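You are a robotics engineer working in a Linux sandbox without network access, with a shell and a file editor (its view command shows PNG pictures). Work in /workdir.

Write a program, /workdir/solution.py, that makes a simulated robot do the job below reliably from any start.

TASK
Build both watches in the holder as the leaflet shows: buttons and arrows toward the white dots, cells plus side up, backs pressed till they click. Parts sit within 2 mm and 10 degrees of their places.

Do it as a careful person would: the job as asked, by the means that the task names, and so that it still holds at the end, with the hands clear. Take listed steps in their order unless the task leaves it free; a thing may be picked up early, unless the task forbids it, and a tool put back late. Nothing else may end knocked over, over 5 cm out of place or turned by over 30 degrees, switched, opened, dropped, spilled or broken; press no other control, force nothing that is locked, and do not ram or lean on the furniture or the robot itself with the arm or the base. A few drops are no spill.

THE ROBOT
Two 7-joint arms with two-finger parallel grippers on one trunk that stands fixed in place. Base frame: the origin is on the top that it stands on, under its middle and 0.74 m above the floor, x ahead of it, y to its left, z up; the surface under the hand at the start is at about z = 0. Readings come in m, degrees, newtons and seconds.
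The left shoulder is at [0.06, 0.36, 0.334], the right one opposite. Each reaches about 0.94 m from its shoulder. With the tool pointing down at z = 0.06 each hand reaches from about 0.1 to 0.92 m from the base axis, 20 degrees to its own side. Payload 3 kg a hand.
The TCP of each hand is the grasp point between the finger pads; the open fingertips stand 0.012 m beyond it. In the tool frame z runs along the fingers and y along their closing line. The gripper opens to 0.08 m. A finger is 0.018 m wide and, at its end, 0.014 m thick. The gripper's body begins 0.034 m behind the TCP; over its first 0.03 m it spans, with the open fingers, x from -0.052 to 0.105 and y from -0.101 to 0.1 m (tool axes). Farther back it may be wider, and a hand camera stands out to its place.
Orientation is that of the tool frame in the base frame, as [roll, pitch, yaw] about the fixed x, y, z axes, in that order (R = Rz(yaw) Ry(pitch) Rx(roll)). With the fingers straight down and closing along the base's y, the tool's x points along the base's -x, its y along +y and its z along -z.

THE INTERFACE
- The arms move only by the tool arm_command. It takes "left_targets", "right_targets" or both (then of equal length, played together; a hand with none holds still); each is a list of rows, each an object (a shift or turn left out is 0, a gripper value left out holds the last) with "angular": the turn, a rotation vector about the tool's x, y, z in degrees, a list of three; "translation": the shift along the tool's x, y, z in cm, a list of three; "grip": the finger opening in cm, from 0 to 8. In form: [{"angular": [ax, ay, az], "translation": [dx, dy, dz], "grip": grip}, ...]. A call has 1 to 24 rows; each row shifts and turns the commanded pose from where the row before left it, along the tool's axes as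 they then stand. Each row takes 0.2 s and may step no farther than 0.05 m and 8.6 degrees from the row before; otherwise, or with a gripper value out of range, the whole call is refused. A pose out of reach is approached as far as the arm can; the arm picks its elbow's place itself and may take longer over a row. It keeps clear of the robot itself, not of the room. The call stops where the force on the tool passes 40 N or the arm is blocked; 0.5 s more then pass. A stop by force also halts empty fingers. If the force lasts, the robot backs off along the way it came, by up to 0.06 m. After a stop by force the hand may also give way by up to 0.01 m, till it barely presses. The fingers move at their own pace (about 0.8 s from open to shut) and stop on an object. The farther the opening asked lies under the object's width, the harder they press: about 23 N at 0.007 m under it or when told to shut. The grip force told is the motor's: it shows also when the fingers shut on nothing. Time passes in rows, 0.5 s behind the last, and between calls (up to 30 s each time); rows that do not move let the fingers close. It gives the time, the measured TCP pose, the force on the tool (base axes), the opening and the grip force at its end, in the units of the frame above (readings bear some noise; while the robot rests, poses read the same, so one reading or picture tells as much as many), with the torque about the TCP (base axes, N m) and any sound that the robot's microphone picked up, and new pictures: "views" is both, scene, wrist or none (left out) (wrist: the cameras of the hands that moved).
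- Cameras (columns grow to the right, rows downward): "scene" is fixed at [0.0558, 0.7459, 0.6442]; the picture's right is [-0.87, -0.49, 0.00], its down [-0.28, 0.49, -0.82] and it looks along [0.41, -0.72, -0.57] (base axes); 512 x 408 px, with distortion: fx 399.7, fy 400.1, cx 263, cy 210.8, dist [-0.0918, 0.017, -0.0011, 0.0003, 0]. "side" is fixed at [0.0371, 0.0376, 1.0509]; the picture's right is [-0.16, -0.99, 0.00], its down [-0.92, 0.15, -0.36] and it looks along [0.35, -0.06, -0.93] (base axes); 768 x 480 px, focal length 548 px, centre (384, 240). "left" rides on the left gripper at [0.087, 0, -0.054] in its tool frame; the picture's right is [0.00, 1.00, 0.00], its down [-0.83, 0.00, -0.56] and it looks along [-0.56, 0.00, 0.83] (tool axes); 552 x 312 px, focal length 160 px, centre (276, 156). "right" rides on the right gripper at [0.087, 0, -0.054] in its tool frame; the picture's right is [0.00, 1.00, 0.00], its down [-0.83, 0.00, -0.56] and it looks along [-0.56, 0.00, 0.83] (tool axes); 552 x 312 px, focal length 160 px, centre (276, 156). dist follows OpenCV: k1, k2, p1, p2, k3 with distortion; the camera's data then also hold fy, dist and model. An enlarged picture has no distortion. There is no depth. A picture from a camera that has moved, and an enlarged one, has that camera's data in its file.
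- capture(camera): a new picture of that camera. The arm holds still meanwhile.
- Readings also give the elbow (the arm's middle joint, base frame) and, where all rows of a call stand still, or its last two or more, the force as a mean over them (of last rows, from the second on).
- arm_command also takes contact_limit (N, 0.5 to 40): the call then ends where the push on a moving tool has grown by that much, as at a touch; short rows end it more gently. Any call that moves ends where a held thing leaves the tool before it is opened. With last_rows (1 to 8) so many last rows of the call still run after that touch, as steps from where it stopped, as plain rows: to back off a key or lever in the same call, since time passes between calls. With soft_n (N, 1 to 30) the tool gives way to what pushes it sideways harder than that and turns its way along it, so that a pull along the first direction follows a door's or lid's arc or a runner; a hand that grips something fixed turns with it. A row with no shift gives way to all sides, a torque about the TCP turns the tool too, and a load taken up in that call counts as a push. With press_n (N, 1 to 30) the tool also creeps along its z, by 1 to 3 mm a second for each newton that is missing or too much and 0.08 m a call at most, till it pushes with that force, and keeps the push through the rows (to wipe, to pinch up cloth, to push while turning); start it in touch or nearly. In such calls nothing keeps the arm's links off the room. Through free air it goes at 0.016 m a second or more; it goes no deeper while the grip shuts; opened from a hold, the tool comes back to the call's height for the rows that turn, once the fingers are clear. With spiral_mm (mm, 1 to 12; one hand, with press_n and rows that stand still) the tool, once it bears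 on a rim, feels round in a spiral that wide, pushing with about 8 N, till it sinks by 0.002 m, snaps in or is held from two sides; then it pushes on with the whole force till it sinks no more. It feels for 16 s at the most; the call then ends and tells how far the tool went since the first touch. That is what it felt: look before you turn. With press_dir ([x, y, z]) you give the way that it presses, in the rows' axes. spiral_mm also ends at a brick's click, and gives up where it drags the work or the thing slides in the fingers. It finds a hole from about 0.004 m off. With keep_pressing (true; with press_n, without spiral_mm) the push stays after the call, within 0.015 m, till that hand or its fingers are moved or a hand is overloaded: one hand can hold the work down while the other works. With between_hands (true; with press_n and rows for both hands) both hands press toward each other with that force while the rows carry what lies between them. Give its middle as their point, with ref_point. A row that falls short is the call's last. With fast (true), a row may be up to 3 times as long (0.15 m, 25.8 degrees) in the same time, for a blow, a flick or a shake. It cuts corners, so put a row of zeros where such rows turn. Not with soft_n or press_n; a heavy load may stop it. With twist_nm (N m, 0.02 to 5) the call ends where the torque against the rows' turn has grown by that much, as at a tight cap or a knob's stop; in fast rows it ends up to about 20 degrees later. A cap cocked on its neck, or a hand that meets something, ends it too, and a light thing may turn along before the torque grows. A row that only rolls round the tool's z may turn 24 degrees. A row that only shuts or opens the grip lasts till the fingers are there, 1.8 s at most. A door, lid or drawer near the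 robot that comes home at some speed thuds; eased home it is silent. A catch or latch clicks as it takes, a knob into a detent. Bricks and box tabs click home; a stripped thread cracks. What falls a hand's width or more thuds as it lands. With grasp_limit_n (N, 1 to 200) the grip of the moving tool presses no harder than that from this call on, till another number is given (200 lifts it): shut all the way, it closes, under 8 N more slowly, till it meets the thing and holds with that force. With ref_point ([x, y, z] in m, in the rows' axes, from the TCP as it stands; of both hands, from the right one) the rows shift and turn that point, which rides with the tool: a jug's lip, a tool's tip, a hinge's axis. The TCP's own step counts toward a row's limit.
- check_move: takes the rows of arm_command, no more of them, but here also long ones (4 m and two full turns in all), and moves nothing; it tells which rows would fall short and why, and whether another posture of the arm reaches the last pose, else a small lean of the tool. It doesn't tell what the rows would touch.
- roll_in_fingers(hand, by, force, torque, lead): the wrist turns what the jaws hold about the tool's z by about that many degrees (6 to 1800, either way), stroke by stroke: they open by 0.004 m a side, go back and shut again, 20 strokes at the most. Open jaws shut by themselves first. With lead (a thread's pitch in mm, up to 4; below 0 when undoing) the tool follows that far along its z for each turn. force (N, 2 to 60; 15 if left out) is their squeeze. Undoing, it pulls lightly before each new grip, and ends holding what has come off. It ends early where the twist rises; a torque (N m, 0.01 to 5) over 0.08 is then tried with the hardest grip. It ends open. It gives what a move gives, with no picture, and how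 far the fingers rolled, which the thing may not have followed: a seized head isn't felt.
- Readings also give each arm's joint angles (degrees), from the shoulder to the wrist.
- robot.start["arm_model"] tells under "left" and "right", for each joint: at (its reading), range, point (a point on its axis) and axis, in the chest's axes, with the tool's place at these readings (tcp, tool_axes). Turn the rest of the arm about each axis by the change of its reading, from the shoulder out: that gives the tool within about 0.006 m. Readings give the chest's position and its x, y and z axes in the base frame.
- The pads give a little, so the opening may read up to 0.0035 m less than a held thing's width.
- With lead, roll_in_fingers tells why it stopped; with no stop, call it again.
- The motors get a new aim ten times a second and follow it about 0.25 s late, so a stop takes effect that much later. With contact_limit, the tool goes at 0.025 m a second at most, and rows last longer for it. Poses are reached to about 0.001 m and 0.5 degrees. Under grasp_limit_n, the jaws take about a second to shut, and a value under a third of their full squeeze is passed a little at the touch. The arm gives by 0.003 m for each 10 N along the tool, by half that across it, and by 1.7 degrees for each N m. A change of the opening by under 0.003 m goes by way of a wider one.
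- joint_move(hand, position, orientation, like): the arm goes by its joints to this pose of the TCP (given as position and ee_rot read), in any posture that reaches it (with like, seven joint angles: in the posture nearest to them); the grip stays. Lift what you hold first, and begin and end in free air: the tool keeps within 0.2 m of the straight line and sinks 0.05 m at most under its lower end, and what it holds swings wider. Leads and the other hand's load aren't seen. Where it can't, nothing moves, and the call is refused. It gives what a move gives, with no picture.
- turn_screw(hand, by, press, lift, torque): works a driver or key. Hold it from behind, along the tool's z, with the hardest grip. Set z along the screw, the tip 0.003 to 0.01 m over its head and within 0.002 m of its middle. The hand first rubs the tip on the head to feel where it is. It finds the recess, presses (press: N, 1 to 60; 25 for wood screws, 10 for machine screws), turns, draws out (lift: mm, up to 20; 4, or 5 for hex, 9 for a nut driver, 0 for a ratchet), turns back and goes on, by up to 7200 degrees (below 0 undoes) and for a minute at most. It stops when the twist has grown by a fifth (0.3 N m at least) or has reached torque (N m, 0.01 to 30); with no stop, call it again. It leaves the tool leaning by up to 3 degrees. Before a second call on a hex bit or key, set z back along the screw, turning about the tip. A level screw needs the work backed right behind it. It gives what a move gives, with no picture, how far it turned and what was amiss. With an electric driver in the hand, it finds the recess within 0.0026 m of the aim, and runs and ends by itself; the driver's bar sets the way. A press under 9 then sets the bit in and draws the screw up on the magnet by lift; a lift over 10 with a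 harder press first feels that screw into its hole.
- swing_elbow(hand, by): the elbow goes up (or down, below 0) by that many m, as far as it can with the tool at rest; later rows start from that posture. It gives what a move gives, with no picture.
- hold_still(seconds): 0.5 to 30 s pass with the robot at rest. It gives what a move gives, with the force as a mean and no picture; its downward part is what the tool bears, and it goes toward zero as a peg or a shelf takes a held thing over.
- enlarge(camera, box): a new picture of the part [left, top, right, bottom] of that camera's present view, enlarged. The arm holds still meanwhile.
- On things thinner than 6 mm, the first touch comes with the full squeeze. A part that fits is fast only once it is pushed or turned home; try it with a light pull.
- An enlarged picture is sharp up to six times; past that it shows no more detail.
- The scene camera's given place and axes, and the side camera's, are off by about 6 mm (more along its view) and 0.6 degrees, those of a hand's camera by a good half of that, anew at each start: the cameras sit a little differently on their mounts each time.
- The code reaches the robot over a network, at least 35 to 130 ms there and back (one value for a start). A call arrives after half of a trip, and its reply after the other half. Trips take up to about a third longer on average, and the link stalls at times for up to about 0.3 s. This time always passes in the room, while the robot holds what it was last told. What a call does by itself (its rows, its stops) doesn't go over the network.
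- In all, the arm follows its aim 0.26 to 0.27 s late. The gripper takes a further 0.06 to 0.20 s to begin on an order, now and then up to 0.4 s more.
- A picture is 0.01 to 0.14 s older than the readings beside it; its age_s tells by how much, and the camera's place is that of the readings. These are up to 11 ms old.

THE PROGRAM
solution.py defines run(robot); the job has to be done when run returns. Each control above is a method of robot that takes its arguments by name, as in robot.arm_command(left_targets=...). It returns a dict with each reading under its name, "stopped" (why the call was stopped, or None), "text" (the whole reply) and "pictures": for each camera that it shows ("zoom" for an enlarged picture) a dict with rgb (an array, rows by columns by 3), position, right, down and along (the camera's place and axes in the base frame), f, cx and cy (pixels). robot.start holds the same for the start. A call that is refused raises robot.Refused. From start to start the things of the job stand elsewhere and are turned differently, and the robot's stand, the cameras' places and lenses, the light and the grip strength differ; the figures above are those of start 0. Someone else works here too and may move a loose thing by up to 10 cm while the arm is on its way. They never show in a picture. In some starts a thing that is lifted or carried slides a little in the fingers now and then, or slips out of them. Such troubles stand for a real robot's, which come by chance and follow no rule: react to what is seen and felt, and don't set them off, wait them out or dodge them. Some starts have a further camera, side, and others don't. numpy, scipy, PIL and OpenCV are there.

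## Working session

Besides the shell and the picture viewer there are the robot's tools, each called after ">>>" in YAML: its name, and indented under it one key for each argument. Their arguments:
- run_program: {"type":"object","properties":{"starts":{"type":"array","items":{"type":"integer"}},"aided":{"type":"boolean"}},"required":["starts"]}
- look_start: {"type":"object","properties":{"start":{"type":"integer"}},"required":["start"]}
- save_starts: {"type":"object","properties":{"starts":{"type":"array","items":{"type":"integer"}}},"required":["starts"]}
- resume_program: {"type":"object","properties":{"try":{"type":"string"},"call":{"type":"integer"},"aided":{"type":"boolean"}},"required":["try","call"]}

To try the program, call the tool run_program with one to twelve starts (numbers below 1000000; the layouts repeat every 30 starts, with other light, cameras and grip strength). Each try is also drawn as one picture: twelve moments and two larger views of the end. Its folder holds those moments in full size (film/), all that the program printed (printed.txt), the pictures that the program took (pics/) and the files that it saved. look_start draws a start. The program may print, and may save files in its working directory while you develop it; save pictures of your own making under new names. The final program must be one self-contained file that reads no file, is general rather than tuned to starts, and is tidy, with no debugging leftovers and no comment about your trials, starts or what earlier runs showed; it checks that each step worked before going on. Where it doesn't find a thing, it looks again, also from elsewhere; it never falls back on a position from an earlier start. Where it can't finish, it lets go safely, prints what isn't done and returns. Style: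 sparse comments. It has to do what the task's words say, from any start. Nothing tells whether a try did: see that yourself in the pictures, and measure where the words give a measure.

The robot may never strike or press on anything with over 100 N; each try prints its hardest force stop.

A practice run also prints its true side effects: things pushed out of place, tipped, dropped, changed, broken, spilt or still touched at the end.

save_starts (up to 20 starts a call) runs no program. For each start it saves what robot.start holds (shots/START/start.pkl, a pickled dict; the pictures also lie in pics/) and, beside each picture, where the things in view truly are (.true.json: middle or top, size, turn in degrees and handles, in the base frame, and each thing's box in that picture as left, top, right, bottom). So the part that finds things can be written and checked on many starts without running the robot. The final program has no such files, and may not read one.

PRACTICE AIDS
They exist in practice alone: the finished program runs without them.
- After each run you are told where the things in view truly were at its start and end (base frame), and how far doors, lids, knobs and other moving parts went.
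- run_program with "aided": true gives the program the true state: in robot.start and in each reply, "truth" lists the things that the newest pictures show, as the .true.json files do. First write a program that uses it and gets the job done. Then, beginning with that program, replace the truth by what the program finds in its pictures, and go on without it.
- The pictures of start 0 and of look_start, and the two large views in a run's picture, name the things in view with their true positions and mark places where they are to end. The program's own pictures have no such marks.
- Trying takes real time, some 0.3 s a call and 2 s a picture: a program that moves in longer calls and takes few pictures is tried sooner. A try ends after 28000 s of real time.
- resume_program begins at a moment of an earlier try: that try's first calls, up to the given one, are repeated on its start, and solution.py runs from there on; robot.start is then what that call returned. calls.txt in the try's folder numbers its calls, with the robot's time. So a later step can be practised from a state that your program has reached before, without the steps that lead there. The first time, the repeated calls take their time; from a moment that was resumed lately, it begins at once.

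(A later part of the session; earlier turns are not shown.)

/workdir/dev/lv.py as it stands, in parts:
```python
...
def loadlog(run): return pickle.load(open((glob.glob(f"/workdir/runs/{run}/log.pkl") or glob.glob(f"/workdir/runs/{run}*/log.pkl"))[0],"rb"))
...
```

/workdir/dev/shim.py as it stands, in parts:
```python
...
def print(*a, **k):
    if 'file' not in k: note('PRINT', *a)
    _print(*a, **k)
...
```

```bash
cd /workdir && python dev/lv.py 013 3 1 26 27 50 72 97 41-49 | head; python - <<'E'
import sys; sys.path.insert(0,'dev')
from lv import *
L=loadlog('013'); print([t for t in L[50]['truth'] if 'teal' in t['name']])
E
grep 'scan<' runs/013_start3/trace.txt | sed -n 1,28p | cut -c1-130
```

```text
[{'name': 'teal watch shell', 'centre': [0.385, 0.044, 0.031], 'size': [0.049, 0.057, 0.014], 'yaw': -110.0, 'tilt': 15, 'foot_top_z': [0.015, 0.046]}]
  13.4 c12   #6 scan<survey pad [352.1 -23.9  15.9] y-111.1 t[-0.7 -1. ] 0.93 moved [-0.2  0.1 -2.1]
  13.4 c13   #7 scan<survey pad [384.8  60.5  16.2] y-111.2 t[-0.  -0.6] 0.98 moved [-0.2  1.2 -1.8]
  13.4 c14   #8 scan<survey ring [ 339.1 -218.6   12.4] y0.0 t[-0.7  0.5] 0.89 moved [0.3 0.2 0.4]
  13.4 c15   #9 scan<survey ring [ 339.2 -150.5   12.8] y-0.0 t[-0.8 -0. ] 0.97 moved [0.4 0.5 0.8]
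  13.4 c16   #10 scan<survey board [ 405.3 -218.7   12.4] y-112.2 t[-0.6  0.1] 1.00 moved [-0.3  0.2  0.4]
  13.4 c17   #11 scan<survey board [ 405.3 -150.6   12.4] y-63.0 t[-0.3 -0.3] 0.99 moved [-0.3  0.4  0.4]
  13.4 c18   #12 scan<survey cell [ 277.5 -219.9    5. ] y0.0 t[-0.3  0.7] 0.80 moved [ 0.5 -1.  -7. ]
  13.4 c19   #13 scan<survey cell [ 277.7 -150.5    2.3] y-0.0 t[-0.6 -0.1] 1.00 moved [ 0.8 -0.5 -9.7]
  13.4 c20   #14 scan<survey cell [604.9 -79.3  25.5] y-0.0 t[-0.3 -0.1] 0.36 moved [-9.2 -2.2 13.5]
  13.4 c21   #15 scan<survey cell [  50.4 -279.1    4.4] y0.0 t[ 0.3 -0.1] 0.44 moved [-9.1 -3.4 -7.6]
  22.2 c27   #20 scan<survey back [387.7 209.3  10.9] y0.0 t[-0.3  0. ] 0.88 moved [ 0.1  0.1 -1.1]
  22.2 c28   #21 scan<survey shell [425.  368.5  -1.1] y81.9 t[ 0.4 -0. ] 0.93 moved [ 5.   3.3 -9.1]
  22.2 c29   #22 scan<survey shell [276.7 395.8  -0.7] y62.1 t[0.1 0.2] 0.87 moved [ 0.   4.  -8.7]
  22.2 c30   #23 scan<survey back [291.3 209.5  11.6] y0.0 t[-0.2  0.2] 1.00 moved [ 0.3  0.3 -0.4]
  58.0 c53   #32 scan<survey pad [352.1 -24.1  16.3] y-111.2 t[-0.7 -1. ] 0.96 moved [-0.2 -0.1 -1.7]
  58.0 c54   #33 scan<survey shell [389.6  49.7   7.3] y74.5 t[-2.2 -1.2] 0.58 moved [-0.  -5.5 -0.7]
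  58.0 c55   #34 scan<survey ring [ 339.1 -218.7   12.7] y0.0 t[-0.7  0.4] 0.87 moved [0.3 0.2 0.7]
  58.0 c56   #35 scan<survey ring [ 339.1 -150.7   13.7] y0.0 t[-0.8  0.1] 0.94 moved [0.3 0.3 1.7]
  58.0 c57   #36 scan<survey board [ 405.3 -218.8   12.7] y-112.3 t[-0.6  0. ] 1.00 moved [-0.3  0.1  0.7]
  58.0 c58   #37 scan<survey board [ 405.2 -150.7   13. ] y-63.1 t[-0.2 -0.3] 1.00 moved [-0.4  0.3  1. ]
  58.0 c59   #38 scan<survey cell [ 277.5 -220.     5.2] y0.0 t[-0.3  0.6] 0.77 moved [ 0.6 -1.2 -6.8]
  58.0 c60   #39 scan<survey cell [ 277.8 -150.5    2.5] y-0.0 t[-0.5 -0. ] 1.00 moved [ 0.8  0.5 -9.5]
  58.0 c61   #40 scan<survey cell [605.1 -79.4  25.6] y-0.0 t[-0.3 -0.1] 0.39 moved [-9.  -2.2 13.6]
  58.0 c62   #41 scan<survey cell [  65.1 -271.7   22. ] y0.0 t[ 0.5 -0. ] 0.51 moved [ 5.6  3.  10. ]
  67.3 c68   #46 scan<survey back [387.5 209.6  11.2] y-0.0 t[-0.1 -0. ] 0.88 moved [-0.2 -0.6 -0.8]
  67.3 c69   #47 scan<survey shell [387.9  40.8   8.5] y-106.0 t[-0.9  1.8] 0.62 moved [-0.8  3.6  0.5]
  67.3 c70   #48 scan<survey shell [424.9 368.8  -1.4] y81.8 t[0.4 0.1] 0.94 moved [ 4.8  3.5 -9.4]
  67.3 c71   #49 scan<survey back [291.1 209.7  11.5] y0.0 t[-0.2  0.3] 1.00 moved [ 0.2 -0.5 -0.5]
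```

View /workdir/view/a.png

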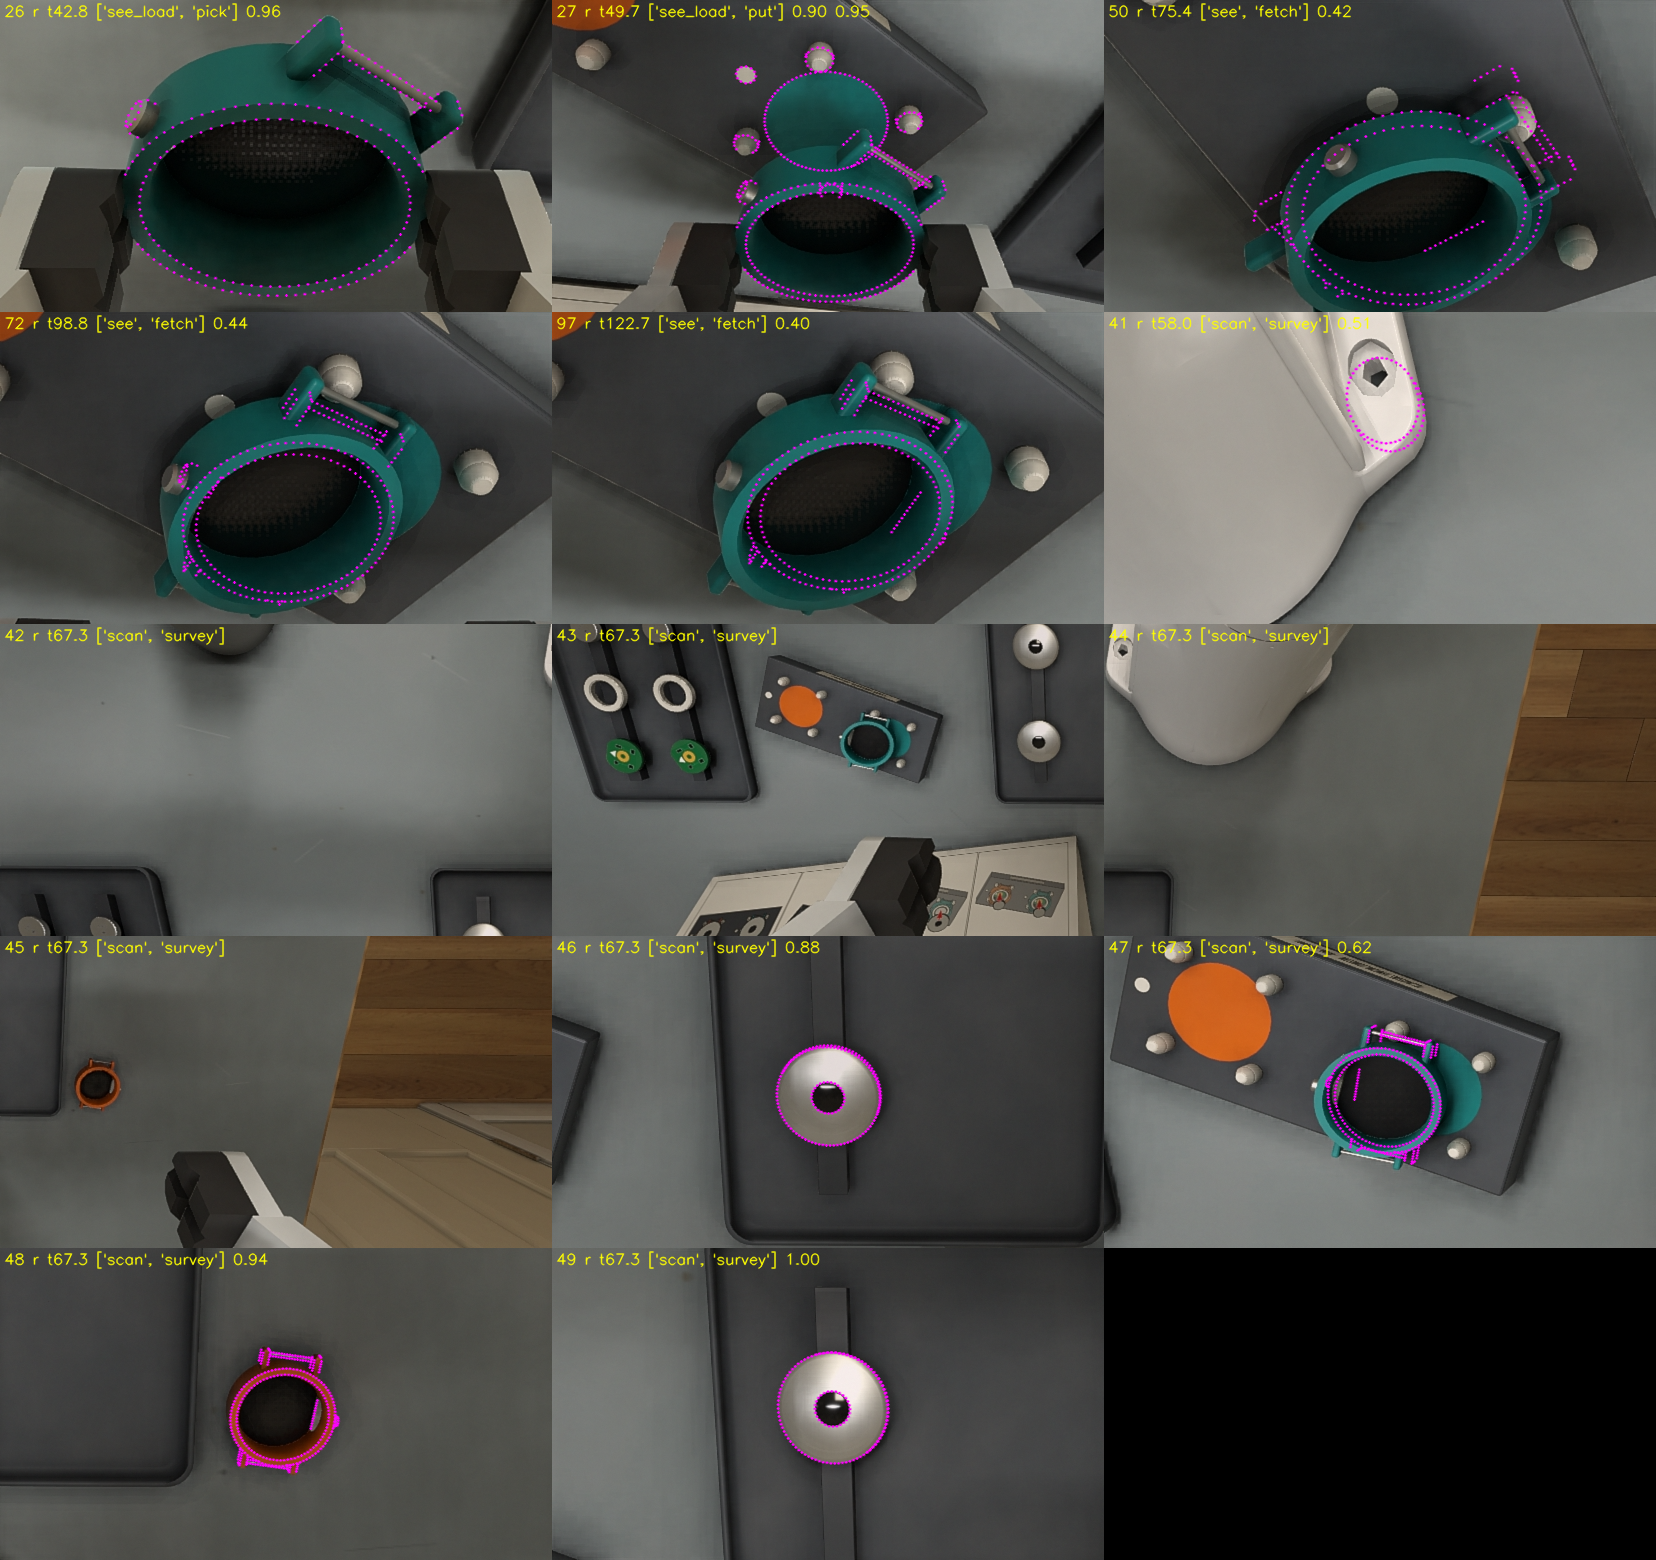

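```bash
cd /workdir && wc -l dev/src/*.py dev/*.py && ls runs
```

```text
   317 dev/src/a_vision.py
   145 dev/src/b_hands.py
   117 dev/src/c_table.py
   135 dev/src/d_plan.py
   354 dev/src/e_job.py
    41 dev/base.py
    10 dev/build.py
    57 dev/cal1.py
    59 dev/cal2.py
    57 dev/cal3.py
    34 dev/cal4.py
    24 dev/cal5.py
    14 dev/cal6.py
    21 dev/dv.py
     8 dev/grid.py
     9 dev/layouts.py
    29 dev/lv.py
    38 dev/meas.py
    47 dev/meas2.py
    16 dev/meas3.py
    33 dev/meas4.py
    16 dev/reach.py
    17 dev/s1.py
    34 dev/s2.py
    11 dev/s3.py
    70 dev/shim.py
    12 dev/survey.py
    11 dev/t1.py
    19 dev/t2.py
    21 dev/t3.py
    19 dev/t4.py
    17 dev/t5.py
    23 dev/t6.py
    10 dev/t7.py
    21 dev/t8.py
     8 dev/truth.py
    26 dev/tune.py
  1900 total
003_start0
004_start3
005_start3
006_start3
007_start3
008_start3
009_start3
010_start3
011_start3
012_start0
012_start1
012_start10
012_start13
012_start14
012_start2
012_start20
012_start22
012_start26
012_start27
012_start7
012_start9
013_start3
```

```bash
cd /workdir && cat dev/src/a_vision.py
```

```text
"""Builds two watches in the twin holder, guided by the hand cameras."""
import cv2
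import numpy as np
from scipy.ndimage import distance_transform_edt, gaussian_filter1d, maximum_filter, uniform_filter1d
from scipy.spatial.transform import Rotation

MM = 0.001
DEG = np.pi / 180
UP = np.array([0.0, 0.0, 1.0])


# ---------------------------------------------------------------- poses

class Pose:
    def __init__(self, p=(0, 0, 0), R=None):
        self.p = np.array(p, float)
        self.R = np.eye(3) if R is None else np.array(R, float)

    def __matmul__(self, other):
        return Pose(self(other.p), self.R @ other.R)

    def __call__(self, points):
        return np.asarray(points) @ self.R.T + self.p

    def inv(self):
        return Pose(-self.R.T @ self.p, self.R.T)

    def shifted(self, by):
        return Pose(self.p + by, self.R)

    def nudged(self, x):
        return Pose(self.p + x[:3], turn(x[3:]) @ self.R)

    def spun(self, angle):
        return Pose(self.p, self.R @ turn(UP * angle))

    @property
    def yaw(self):
        return np.arctan2(self.R[1, 0], self.R[0, 0])

    @property
    def tilt(self):
        return np.arccos(min(1.0, abs(self.R[2, 2])))


def turn(vector):
    return Rotation.from_rotvec(vector).as_matrix()


def rotvec(R):
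    return Rotation.from_matrix(R).as_rotvec()


def level(p, yaw=0.0):
    return Pose(p, turn(UP * yaw))


def wrap(angle):
    return (angle + np.pi) % (2 * np.pi) - np.pi


def norm(v):
    return np.linalg.norm(v, axis=-1)


def unit(v):
    return v / (norm(v)[..., None] + 1e-12)


def heading(angle):
    return np.stack([np.cos(angle), np.sin(angle), 0 * angle], -1)


# ---------------------------------------------------------------- part models (mm, z up from the foot)

def circle(r, z, x=0.0, y=0.0, tag=0):
    a = np.linspace(0, 2 * np.pi, max(12, int(4 * r)), endpoint=False)
    return edge_rows(r * heading(a) + [x, y, z], heading(a + np.pi / 2), 0, tag)


def line(a, b, radius=0.0, tag=0):
    """A straight edge; with a radius, a rounded one that shows as an outline."""
    a, b = np.array(a, float), np.array(b, float)
    n = max(2, int(norm(b - a) / 1.2))
    points = a + (np.arange(n)[:, None] + 0.5) / n * (b - a)
    return np.vstack([edge_rows(points, unit(b - a) + 0 * points, r, tag) for r in {radius, -radius}])


def polygon(corners, z, tag=0):
    return np.vstack([line((*a, z), (*b, z), tag=tag) for a, b in zip(corners, corners[1:] + corners[:1])])


def edge_rows(points, tangents, radius, tag):
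    return np.c_[points * MM, tangents, np.full(len(points), radius * MM), np.full(len(points), tag)]


def in_profile(P, heights, outer, inner=None):
    r, z = np.hypot(P[..., 0], P[..., 1]), P[..., 2]
    inside = (z > heights[0] + 0.08) & (z < heights[-1] - 0.08) & (r < np.interp(z, heights, outer) - 0.08)
    return inside if inner is None else inside & (r > np.interp(z, heights, inner) + 0.08)


def in_box(P, middle, half, rounding=0.1):
    return norm(np.maximum(abs(P - middle) - half, 0)) < rounding - 0.03


class Model:
    """A thing's edges (tagged ones show how it is turned), its solid, and marks that tell front from rear."""

    def __init__(self, name, edges, solid, radius=0.0, height=0.0, marks=()):
        self.name, self.rows, self.solid = name, np.vstack(edges), lambda P: solid(P / MM)
        self.keyed = self.rows[:, 7].any()
        self.radius, self.height, self.marks = radius * MM, height * MM, np.array(marks)

    def outline(self, pose, margin):
        rim = (self.radius + margin) * heading(np.arange(16) * np.pi / 8)
        return pose(np.r_[rim, rim + UP * self.height])


def shell_model():
    a = np.linspace(0, 2 * np.pi, 12, endpoint=False)
    button_face = edge_rows(np.c_[25.6 + 0 * a, 2 * np.cos(a), 9 + 2 * np.sin(a)], np.c_[0 * a, -np.sin(a), np.cos(a)], 0, 1)
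    edges = [circle(23, 14), circle(20.17, 14), button_face, line((22.8, 0, 9), (25.3, 0, 9), 2.6, 1),
             line((16.5, -7.5, 4.5), (16.5, 7.5, 4.5), tag=1)]
    for side in (-1, 1):
        edges.append(line((-9.7, 26 * side, 6.5), (9.7, 26 * side, 6.5), 0.8, 1))
        for x in (-12, -11, 11, 12):
            edges += [line((x, 21 * side, z), (x, 27.2 * side, z), 1, 1) for z in (4.5, 8.5)]
            edges.append(line((x, 27.2 * side, 4.5), (x, 27.2 * side, 8.5), 1, 1))

    def solid(P):
        return (in_profile(P, [0, 2, 2.01, 8, 14], [23] * 5, [-1, -1, 19, 19, 20.17])
                | in_box(abs(P), (11.5, 23.6, 6.5), (0.5, 3.6, 2), 0.95) & (P[..., 2] > 0))
    marks = [(18.3, a, 4.6, 40) for a in (-6, 0, 6)] + [(r, 0, 11.7, 20) for r in (23.8, 24.5, 25.2)] + [(25.7, 0, 10, 20)]
    return Model('shell', edges, solid, 23, 14, marks)


def board_model():
    outline = [tuple(p[:2]) for p in 18.5 * heading(np.linspace(29.5, 330.5, 19) * DEG)]
    edges = [circle(6.04, 4), circle(2.5, 4), polygon([(12.7, 0), (7.5, 3.55), (7.5, -3.55)], 4, 1)]
    for x0, x1, y0, y1 in ((4, 8, 7.5, 11.5), (-11, -6, 7, 11), (-11, -7, -11, -6), (2, 8, -11, -8)):
        for d in (-0.08, 0.27):
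            corners = [(x0 + d, y0 + d), (x1 - d, y0 + d), (x1 - d, y1 - d), (x0 + d, y1 - d)]
            edges.append(polygon(corners, 4, 1))
    edges.append(polygon(outline, 3.85))
    return Model('board', edges, lambda P: in_profile(P, [0, 3.9], [18.1, 18.1]) & (P[..., 0] < 16), 18.5, 4)


def pad_model():
    edges = [circle(21, 0), circle(3.05, 0, 32, tag=1)]
    for x in (-18.4, 18.4):
        for y in (-20.6, 20.6):
            edges += [circle(4.05, 4.6, x, y, 1), line((x, y, 0.5), (x, y, 4), 4.05, 1)]

    def solid(P):
        return in_profile(P - np.sign(P) * [18.4, 20.6, 0], [0, 4.6, 8], [4.05, 4.05, 2])
    return Model('pad', edges, solid, 33, 8, [(32, 0, 0, 15)])


SHELL, BOARD, PAD = shell_model(), board_model(), pad_model()
RING = Model('ring', [circle(r, z) for r in (18.5, 12.65) for z in (0.8, 4.2)],
             lambda P: in_profile(P, [0, 0.8, 4.2, 5], [17.7, 18.5, 18.5, 17.7], [13.45, 12.65, 12.65, 13.45]), 18.5, 5)
CELL = Model('cell', [circle(11.9, 4.85), circle(12.27, 0.7)],
             lambda P: in_profile(P, [0, 0.7, 4.45, 4.85], [11.6, 12.27, 12.27, 11.9]), 12.25, 5)
BACK = Model('back', [circle(22, 4), circle(22, 1.3), circle(7, 5.3)],
             lambda P: in_profile(P, [1.3, 4, 5.2], [22, 22, 7]), 22, 6)


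# ---------------------------------------------------------------- pictures

class Shot:
    """A picture with its camera's pose (x right, y down, z along the view) and what may hide things in it."""

    def __init__(self, picture, camera, screens=()):
        self.rgb = picture['rgb'].astype(np.float32)
        self.f, self.centre = picture['f'], np.array([picture['cx'], picture['cy']]) - 0.5
        self.camera, self.screens = camera, list(screens)
        self.size = np.array(self.rgb.shape[1::-1])

    def project(self, P):
        d = (P - self.camera.p) @ self.camera.R
        return self.centre + self.f * d[..., :2] / np.maximum(d[..., 2:], 1e-3)

    def shows(self, uv, margin=3):
        return ((uv > margin) & (uv < self.size - 1 - margin)).all(-1)

    def sample(self, uv):
        uv = np.float32(uv)
        flat = uv.reshape(len(uv), -1, 2)
        found = cv2.remap(self.rgb, flat, None, cv2.INTER_LINEAR, borderMode=cv2.BORDER_REPLICATE)
        return found.reshape(*uv.shape[:-1], 3)

    def scale(self, P):
        return self.f / ((P - self.camera.p) @ self.camera.R[:, 2])

    def clear(self, P, screens=()):
        """Which points have a free line of sight."""
        reach = np.r_[0, 0.2, 0.4, 0.7, np.arange(1, 8, 0.5), np.arange(8, 90, 1.5)] * MM
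        rays = P[:, None] + reach[:, None] * unit(self.camera.p - P)[:, None]
        free = self.shows(self.project(P))
        for solid, pose in [*screens, *self.screens]:
            free &= ~solid(pose.inv()(rays)).any(1)
        return free

    def edges(self, model, pose, tag=None):
        """The model's visible edge points in its own frame, and their normals in the picture."""
        rows = model.rows if tag is None else model.rows[model.rows[:, 7] == tag]
        points, tangents = rows[:, :3], rows[:, 3:6]
        points = points + rows[:, 6:7] * unit(np.cross(tangents, pose.inv()(self.camera.p) - points))
        seen = self.clear(pose(points), [(model.solid, pose)])
        points = points[seen]
        along = unit(self.project(pose(points + 0.1 * MM * tangents[seen])) - self.project(pose(points)))
        return points, along[:, ::-1] * [1, -1]

    def match(self, uv, normals, width):
        """For each point, the offset along its normal to the likeliest edge, and that edge's contrast."""
        s = np.arange(-2 * width - 4, 2 * width + 4.1) / 2
        line_ = uv[:, None] + s[:, None] * normals[:, None]
        aside = normals[:, None, ::-1] * [1, -1]
        profile = sum(self.sample(line_ + k * aside) for k in (-2, -1, 0, 1, 2)) / 5
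        g = 2 * norm(gaussian_filter1d(profile, 1.4, axis=1, order=1))
        mid = g[:, 1:-1]
        peak = (mid >= g[:, :-2]) & (mid > g[:, 2:]) & (abs(s[1:-1]) <= width)
        merit = peak * np.sqrt(np.minimum(mid, 30)) * np.exp(-(s[1:-1] / width) ** 2)
        k, i = merit.argmax(1) + 1, np.arange(len(uv))
        a, b, c = g[i, k - 1], g[i, k], g[i, k + 1]
        return s[k] + np.clip((a - c) / (a - 2 * b + c - 1e-9), -1, 1) / 4, b * (merit.max(1) > 0)

    def edge_maps(self, blur):
        """How edge-like each pixel is, for each of twelve directions of the normal."""
        smooth = cv2.GaussianBlur(self.rgb, (0, 0), blur)
        gy, gx = np.gradient(smooth, axis=(0, 1))
        xx, xy, yy = (gx * gx).sum(2), (gx * gy).sum(2), (gy * gy).sum(2)
        g = np.array([np.sqrt(np.maximum(c * c * xx + 2 * c * s * xy + s * s * yy, 0))
                      for c, s, _ in np.float32(heading(np.arange(12) * np.pi / 12))]) * blur
        strength = g.max(0)
        crest = strength / (cv2.dilate(strength, np.ones((2 * round(2 * blur) + 1,) * 2)) + 0.1)
        g = g / (g + 4)
        return (g - np.roll(g, 6, 0)) * crest


def edge_score(shot, maps, P, normals):
    uv = np.rint(shot.project(P)).astype(int)
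    inside = shot.shows(uv, 0)
    uv = np.clip(uv, 0, shot.size - 1)
    k = np.rint(np.arctan2(normals[..., 1], normals[..., 0]) * 12 / np.pi).astype(int) % 12
    return (maps[k, uv[..., 1], uv[..., 0]] * inside).mean(-1)


def slide(shot, model, pose, span, depth, tag=None):
    """The shift, within span on the level and depth along the line of sight, that best lays edges on edges."""
    sight = pose.p - shot.camera.p
    for reach, step in ((span, MM), (1.2 * MM, 0.3 * MM)):
        points, normals = shot.edges(model, pose, tag)
        if len(points) < 10:
            return pose
        maps = shot.edge_maps(max(1.0, 0.6 * step * shot.scale(pose.p)))
        g = np.arange(-reach, reach + step / 2, step)
        shifts = np.stack(np.meshgrid(g, g, [0]), -1).reshape(-1, 1, 3)
        n = round(depth * model.radius / norm(sight) / step * 1.5)
        depths = np.arange(-n, n + 1)[:, None] / max(n, 1) * depth * unit(sight)
        every = slice(None, None, len(points) // 150 + 1)
        score = edge_score(shot, maps, pose(points[every]) + (shifts + depths)[:, :, None], normals[every])
        i, k = np.unravel_index(score.argmax(), score.shape)
        pose = pose.shifted(shifts[i, 0])
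    return pose.shifted(depths[k])


def mark_merit(shot, model, pose):
    """How much the marks (radius, angle, height, angle to plain ground) stand out from what is beside them."""
    r, angle, z, gap = model.marks.T
    here, *beside = (pose(MM * (r[:, None] * heading((angle + k * gap) * DEG) + z[:, None] * UP)) for k in (0, 1, -1))
    colour, *others = (np.log(shot.sample(shot.project(P)) + 10) for P in (here, *beside))
    return (norm(colour - others).min(0) - 0.4) @ shot.clear(here, [(model.solid, pose)])


def spin(shot, model, pose):
    """The turn about the thing's own axis that best explains the picture."""
    maps = shot.edge_maps(max(1.0, 0.3 * MM * shot.scale(pose.p)))

    def merit(turned):
        points, normals = shot.edges(model, turned, 1)
        return (edge_score(shot, maps, turned(points), normals) - 0.07) * len(points) if len(points) else 0
    return max((pose.spun(angle) for angle in np.arange(0, 360, 3) * DEG), key=merit)


def fit(shot, model, pose, slack, widths=(0.6, 0.4, 0.25, 0.25), tag=None):
    """Refines a pose on the edges, given its spread in place and angle. Also gives the share of edges met."""
    start, x, slack = pose, np.zeros(6), np.repeat(slack, 3)
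    for width in widths:
        points, normals = shot.edges(model, pose, tag)
        if len(points) < 20:
            return start, 0.0
        uv = shot.project(pose(points))
        offset, contrast = shot.match(uv, normals, max(2, round(width * MM * shot.scale(pose.p))))

        def misses(x):
            return ((shot.project(start.nudged(x * slack)(points)) - uv) * normals).sum(1) - offset
        for _ in range(4):
            miss = misses(x)
            J = np.stack([(misses(x + 1e-3 * e) - miss) / 1e-3 for e in np.eye(6)], 1)
            w = np.minimum(contrast / 8, 1) / (1 + (miss / (2.5 * width)) ** 2) / 4
            x = x - np.linalg.solve(J.T @ (w[:, None] * J) + np.eye(6), J.T @ (w * miss) + x)
        pose = start.nudged(x * slack)
    return pose, float(np.mean((abs(misses(x)) < 1.2) & (contrast > 2)))


def locate(shot, model, guess, span, depth=0.0, turning=False, slack=(2 * MM, 2 * DEG)):
    """Like fit, but from a guess that is off by up to span and depth and, if turning, by any turn."""
    turning = turning and model.keyed
    pose = slide(shot, model, guess, span, depth, 0 if turning else None)
    if turning:
        pose = spin(shot, model, fit(shot, model, pose, (slack[0], 0.5 * DEG), tag=0)[0])
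        pose = fit(shot, model, pose, slack, (1.0, 0.6))[0]
        if len(model.marks):
            pose = max(pose, pose.spun(np.pi), key=lambda turned: mark_merit(shot, model, turned))
    return fit(shot, model, pose, slack)
```

```bash
cd /workdir && cat dev/src/b_hands.py dev/src/c_table.py
```

```text
# ---------------------------------------------------------------- hands

TIP = 12 * MM  # fingertips beyond the TCP
OPEN = 0.08
STILL = {'translation': [0, 0, 0]}
CAMERA = Pose((0.0866, 0, -0.0535), turn((0, -34.23 * DEG, 0)) @ turn(UP * 90 * DEG))


class Trouble(Exception):
    """A step did not work out."""


def down(p, yaw, lean=0.0):
    """The tool pointing down; at yaw 0 its camera is on the robot's side and looks ahead."""
    return Pose(p, turn(UP * yaw) @ turn((0, lean + np.pi, 0)))


def finger_solid(width):
    def solid(P):
        x, y, z = np.moveaxis(P / MM, -1, 0)
        y = abs(y) - width / MM / 2
        return (abs(x) < 10) & (z < 12.5) & (y > np.where(z > -7, -0.7, 7)) & (y < 16 - 0.45 * np.minimum(z + 4, 0))
    return solid


def finger_seams(width):
    """Where the dark pads meet the bright fingers."""
    front, top = width / MM / 2 + 9.87, width / MM / 2 + 8.48
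    ends = [((8.7, front, -4.8), (8.7, front, 8.8)), ((7, top, -5.8), (-7, top, -5.8))]
    edges = [line(*np.multiply(pair, (1, side, 1))) for pair in ends for side in (-1, 1)]
    return Model('fingers', edges, lambda P: np.zeros(P.shape[:-1], bool))


class Hand:
    def __init__(self, robot, name):
        self.robot, self.name, self.side = robot, name, 1 if name == 'left' else -1
        self.shoulder = np.array([0.06, 0.36 * self.side, 0])
        self.lens, self.mount = robot.start['pictures'][name], CAMERA
        self.load, self.lean, self.clicks, self.parked = None, 0.0, 0, False
        self.read(robot.start)
        self.aim, self.sag = self.pose, np.zeros(3)

    def read(self, reply):
        turned = Rotation.from_euler('xyz', reply[f'{self.name}_ee_rot'], degrees=True)
        self.pose = Pose(reply[f'{self.name}_position'], turned.as_matrix())
        self.width, self.joints = reply[f'{self.name}_width'], np.array(reply[f'{self.name}_joint angles']) * DEG
        self.force, self.stopped = np.array(reply[f'{self.name}_force']), reply.get('stopped')
        self.clicks += any(word in str(reply.get('heard')) for word in ('snap', 'click'))

    def bearing(self, p):
        return np.arctan2(p[..., 1] - self.shoulder[1], p[..., 0] - self.shoulder[0])

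    @property
    def yaw(self):
        """The yaw as in down(), with whole turns counted the way the last joint is wound."""
        wound = self.bearing(self.pose.p) + self.side * self.joints[6]
        return wound + wrap(np.arctan2(-self.pose.R[0, 1], self.pose.R[1, 1]) - wound)

    def holds(self):
        return self.load is not None and -5 * MM < self.width - 2 * self.load.model.radius < MM

    def rows(self, poses, step, swing=8 * DEG):
        rows, at = [], self.aim
        for pose in poses:
            shift, angle = pose.p - at.p, rotvec(at.R.T @ pose.R)
            n = int(max(norm(shift) / step, norm(angle) / swing)) + 1
            rows += [{'translation': (shift @ at.R @ turn(angle * i / n) * 100 / n).tolist(),
                      'angular': (angle / n / DEG).tolist()} for i in range(n)]
            at = pose
        return rows

    def can_reach(self, poses):
        return 'fall short' not in self.robot.check_move(**{f'{self.name}_targets': self.rows(poses, 9, np.pi)})['text']

    def command(self, rows, **options):
        self.read(self.robot.arm_command(**{f'{self.name}_targets': rows}, **options))
        return not self.stopped

    def move(self, *poses, step=0.04, grip=None, **options):
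        """Goes through the poses and comes to rest; tells whether it got to the last."""
        poses = [pose.shifted(self.sag) for pose in poses]
        rows = self.rows(poses, step) + [STILL] * 2
        if grip is not None:
            rows[0] = {**rows[0], 'grip': grip * 100}
        done = all(self.command(rows[i:i + 24], **options) for i in range(0, len(rows), 24))
        miss = poses[-1].p - self.pose.p
        done = done and norm(miss) < 12 * MM and norm(rotvec(self.pose.R.T @ poses[-1].R)) < 4 * DEG
        self.aim, self.parked = poses[-1] if done else self.pose, False
        if done:
            self.sag += (0.8 if norm(miss - self.sag) > 1.5 * MM else 0.4) * (miss - self.sag)
        return done

    def go(self, *poses, **options):
        if not self.move(*poses, **options):
            raise Trouble(f'the {self.name} hand did not get through: {self.stopped or "out of reach"}')

    def lower(self, goal, across, along):
        """Creeps down onto a pose and retries till the reading agrees; tells whether the way was free."""
        for attempt in range(4):
            if attempt and not self.move(goal.shifted(3 * MM * UP)):
                return False
            if not self.move(goal, step=2 * MM, contact_limit=3):
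                return False
            miss = goal.p - self.pose.p
            if norm(miss[:2]) < across and abs(miss[2]) < along:
                break
        return True

    def rise(self, height, **options):
        return self.move(Pose([*self.pose.p[:2], max(height, self.pose.p[2])], self.aim.R), **options)

    def grip(self, width):
        self.command([{'grip': width * 100}] * 2)

    def snap(self, points):
        """An enlarged picture that shows these points."""
        wide = Shot(self.lens, self.pose @ self.mount)
        uv = wide.project(points)
        half = wide.size * np.clip((np.ptp(uv, axis=0) / wide.size).max(), 1 / 6, 1) / 2
        middle = np.clip((uv.max(0) + uv.min(0)) / 2, half, wide.size - half)
        return self.enlarge(np.rint(np.r_[middle - half, middle + half]).astype(int).tolist())

    def enlarge(self, box):
        picture = self.robot.enlarge(camera=self.name, box=box)['pictures']['zoom']
        axes = Rotation.from_matrix(np.c_[picture['right'], picture['down'], picture['along']]).as_matrix()
        self.pose = Pose(self.pose.p, axes @ CAMERA.R.T)
        return Shot(picture, self.pose @ self.mount, [(finger_solid(self.width), self.pose)])

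    def calibrate(self):
        """Finds how the camera sits on the hand from the open fingers in its picture."""
        seams = finger_seams(self.width)
        points = seams.rows[:, :3]
        shot = self.snap(self.pose(np.r_[points * 1.2, points]))
        shot.screens, shot.rgb = [], 60 * np.log(shot.rgb + 10)
        g = np.arange(-10, 10.1, 0.8) * MM
        shifts = np.stack(np.meshgrid(g, g, g), -1).reshape(-1, 1, 3)
        outward = np.sign(points) * [0, 0.8 * MM, 0]
        inner, outer = (shot.sample(shot.project(self.pose(points + k * outward + shifts))).mean(-1) for k in (-1, 1))
        guess = self.pose @ Pose(shifts[np.minimum(outer - inner, 40).mean(1).argmax(), 0])
        seen, share = fit(shot, seams, guess, (2 * MM, 0.4 * DEG), (1.0, 0.6, 0.4, 0.4))
        if share > 0.7:
            self.mount = seen.inv() @ shot.camera
        return share > 0.7


# ---------------------------------------------------------------- the table from above

MAP_CORNER, MAP_SIZE = np.array([-0.05, -0.75, 0.015]), (750, 1500)  # one pixel a millimetre, rows along x
TILES = [[u, v, u + 220, v + 124] for u in (58, 274) for v in (0, 120)]
PAD_HEIGHT, RAIL_HEIGHT = 18 * MM, 12 * MM
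LEAFLET_WIDTH, LEAFLET_HEIGHT, LEAFLET_SLOPE = 0.42, 0.27, 0.5


class Thing:
    def __init__(self, model, colour, pose):
        self.model, self.colour, self.pose = model, colour, pose


def map_point(i, j):
    return MAP_CORNER + MM * np.stack([i, j, 0 * i], -1)


def map_index(P):
    return tuple(np.moveaxis(np.clip(np.rint((P - MAP_CORNER)[..., :2] / MM), 0, np.array(MAP_SIZE) - 1).astype(int), -1, 0))


def classify(tone, r, radius):
    """The model and colour that a round patch suggests."""
    def mean(values, inner, outer):
        return values[(r >= inner) & (r < outer)].mean()
    light, red, blue = tone.mean(2), tone[..., 0] - tone[..., 1], tone[..., 2] - tone[..., 1]
    if radius > 20:
        for colour, tinted in (('orange', red > 0.3), ('teal', (red < -0.3) & (blue > -0.2))):
            if mean(tinted, 17, 26) > 0.2:
                return PAD if mean(tinted, 0, 14) > 0.8 else SHELL, colour
        found = BACK if mean(light, 8, 12) > max(-0.35, mean(light, 0, 6) + 0.15) else None
    elif radius > 15:
        green = mean((red < -0.25) & (blue < -0.2), 8, 17) > 0.3
        found = BOARD if green else RING if mean(light, 14, 17) > max(0, mean(light, 0, 11) + 0.1) else None
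    else:
        found = CELL if mean(light, 0, 10) > max(-0.2, mean(light, 14, 17) + 0.1) else None
    return found, None


class TopView:
    """Pictures from one place, laid flat on the table. Tone is log colour, relative to the table's."""

    def __init__(self, shots):
        self.eye = shots[0].camera.p
        tone, source = np.zeros((*MAP_SIZE, 3), np.float32), np.zeros(MAP_SIZE, np.uint8)
        for number, shot in enumerate(shots, 1):
            lens = np.array([[shot.f, 0, shot.centre[0]], [0, shot.f, shot.centre[1]], [0, 0, 1]])
            warp = lens @ shot.camera.R.T @ np.c_[(0, MM, 0), (MM, 0, 0), MAP_CORNER - self.eye]
            flat = cv2.warpPerspective(np.log(shot.rgb + 6), warp, MAP_SIZE[::-1], borderValue=(-1e4,) * 3,
                                       flags=cv2.INTER_LINEAR | cv2.WARP_INVERSE_MAP)
            inside = flat[..., 0] > 0
            tone[inside], source[inside] = flat[inside], number
        tone[source > 0] -= np.median(tone[source > 0], axis=0)
        self.tone, self.seen = cv2.GaussianBlur(tone, (0, 0), 1), cv2.erode(source, np.ones((9, 9))) > 0
        seams = cv2.morphologyEx(source, cv2.MORPH_GRADIENT, np.ones((3, 3))) > 0
        gx, gy = np.gradient(self.tone, axis=(0, 1))
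        square = ((gx + 1j * gy) ** 2).mean(2) * self.seen * ~seams
        self.contrast = np.sqrt(abs(square))
        self.grain = square / (self.contrast * (self.contrast + 0.03) + 1e-9)

    def rounds(self):
        """Yields a first guess for every round thing, the larger first."""
        k = np.arange(-30, 31)
        offset = k[:, None] + 1j * k
        for radius in (21.5, 18.5, 12.3):
            band = np.exp(-((abs(offset) - radius) / 1.2) ** 2)
            kernel = band / band.sum() * np.exp(2j * np.angle(offset))
            score = cv2.filter2D(self.grain.real, -1, kernel.real) + cv2.filter2D(self.grain.imag, -1, kernel.imag)
            peaks = np.argwhere(((score > 0.35) & (score == maximum_filter(score, 25)))[30:-30, 30:-30]) + 30
            for i, j in sorted(peaks, key=lambda peak: -score[tuple(peak)]):
                model, colour = classify(self.tone[i - 30:i + 31, j - 30:j + 31], abs(offset), radius)
                if model:
                    top, foot = {PAD: (PAD_HEIGHT, PAD_HEIGHT), SHELL: (0.022, 0.008)}.get(model, (0.016, RAIL_HEIGHT))
                    sight = map_point(i, j) - self.eye
                    yield Thing(model, colour, level([*(self.eye + sight * (top - self.eye[2]) / sight[2])[:2], foot]))

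    def steps(self):
        """Where the table gives way to something brighter beyond."""
        light = self.tone.mean(2)
        near, far = np.roll(light, 3, 0), np.roll(light, -3, 0)
        return np.clip(np.minimum((far - near) / 0.25, (near + 0.6) / 0.2), 0, 1) * self.seen


class Table:
    """What several top views tell together: the leaflet's foot, with x pointing behind it, and the clutter."""

    def __init__(self, views):
        i, j = np.indices(MAP_SIZE)
        ranges = np.array([norm(map_point(i, j) - view.eye) + 9 * ~view.seen for view in views])
        contrast = np.choose(ranges.argmin(0), [view.contrast for view in views])
        self.busy = (contrast > 0.035) | (ranges.min(0) > 9)
        steps, best = np.max([view.steps() for view in views], axis=0), 0.3
        self.leaflet = level((max(map_point(*np.nonzero(view.seen))[:, 0].max() for view in views), 0, 0))
        for yaw in np.arange(-25, 25, 0.5) * DEG:
            frame = level((0.36, 0, 0), yaw) @ Pose((0, -0.6, 0))
            warp = np.c_[frame.R[1::-1, 1::-1], (frame.p - MAP_CORNER)[1::-1] / MM]
            strip = cv2.warpAffine(steps, warp, (1200, 280), flags=cv2.INTER_LINEAR | cv2.WARP_INVERSE_MAP)
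            score = uniform_filter1d(strip, round(LEAFLET_WIDTH / MM), axis=1, mode='constant')
            if score.max() > best:
                best, (i, j) = score.max(), np.unravel_index(score.argmax(), score.shape)
                self.leaflet = frame @ Pose((i * MM, j * MM, 0))


def scan(hand, things, wanted):
    """Looks over the table from where the hand is, and adds each thing that a closer picture bears out."""
    view = TopView([hand.enlarge(box) for box in TILES])
    for guess in view.rounds():
        model, p = guess.model, guess.pose.p
        room = [norm((p - other.pose.p)[:2]) - (12 * MM if other.model is PAD else other.model.radius) for other in things]
        if wanted(guess) and min(room, default=1) > 0:
            shot = hand.snap(model.outline(guess.pose, 8 * MM))
            pose, share = locate(shot, model, guess.pose, 6 * MM, 18 * MM, True, (6 * MM, 2 * DEG))
            if share > 0.6:
                things.append(Thing(model, guess.colour, pose))
    return view
```

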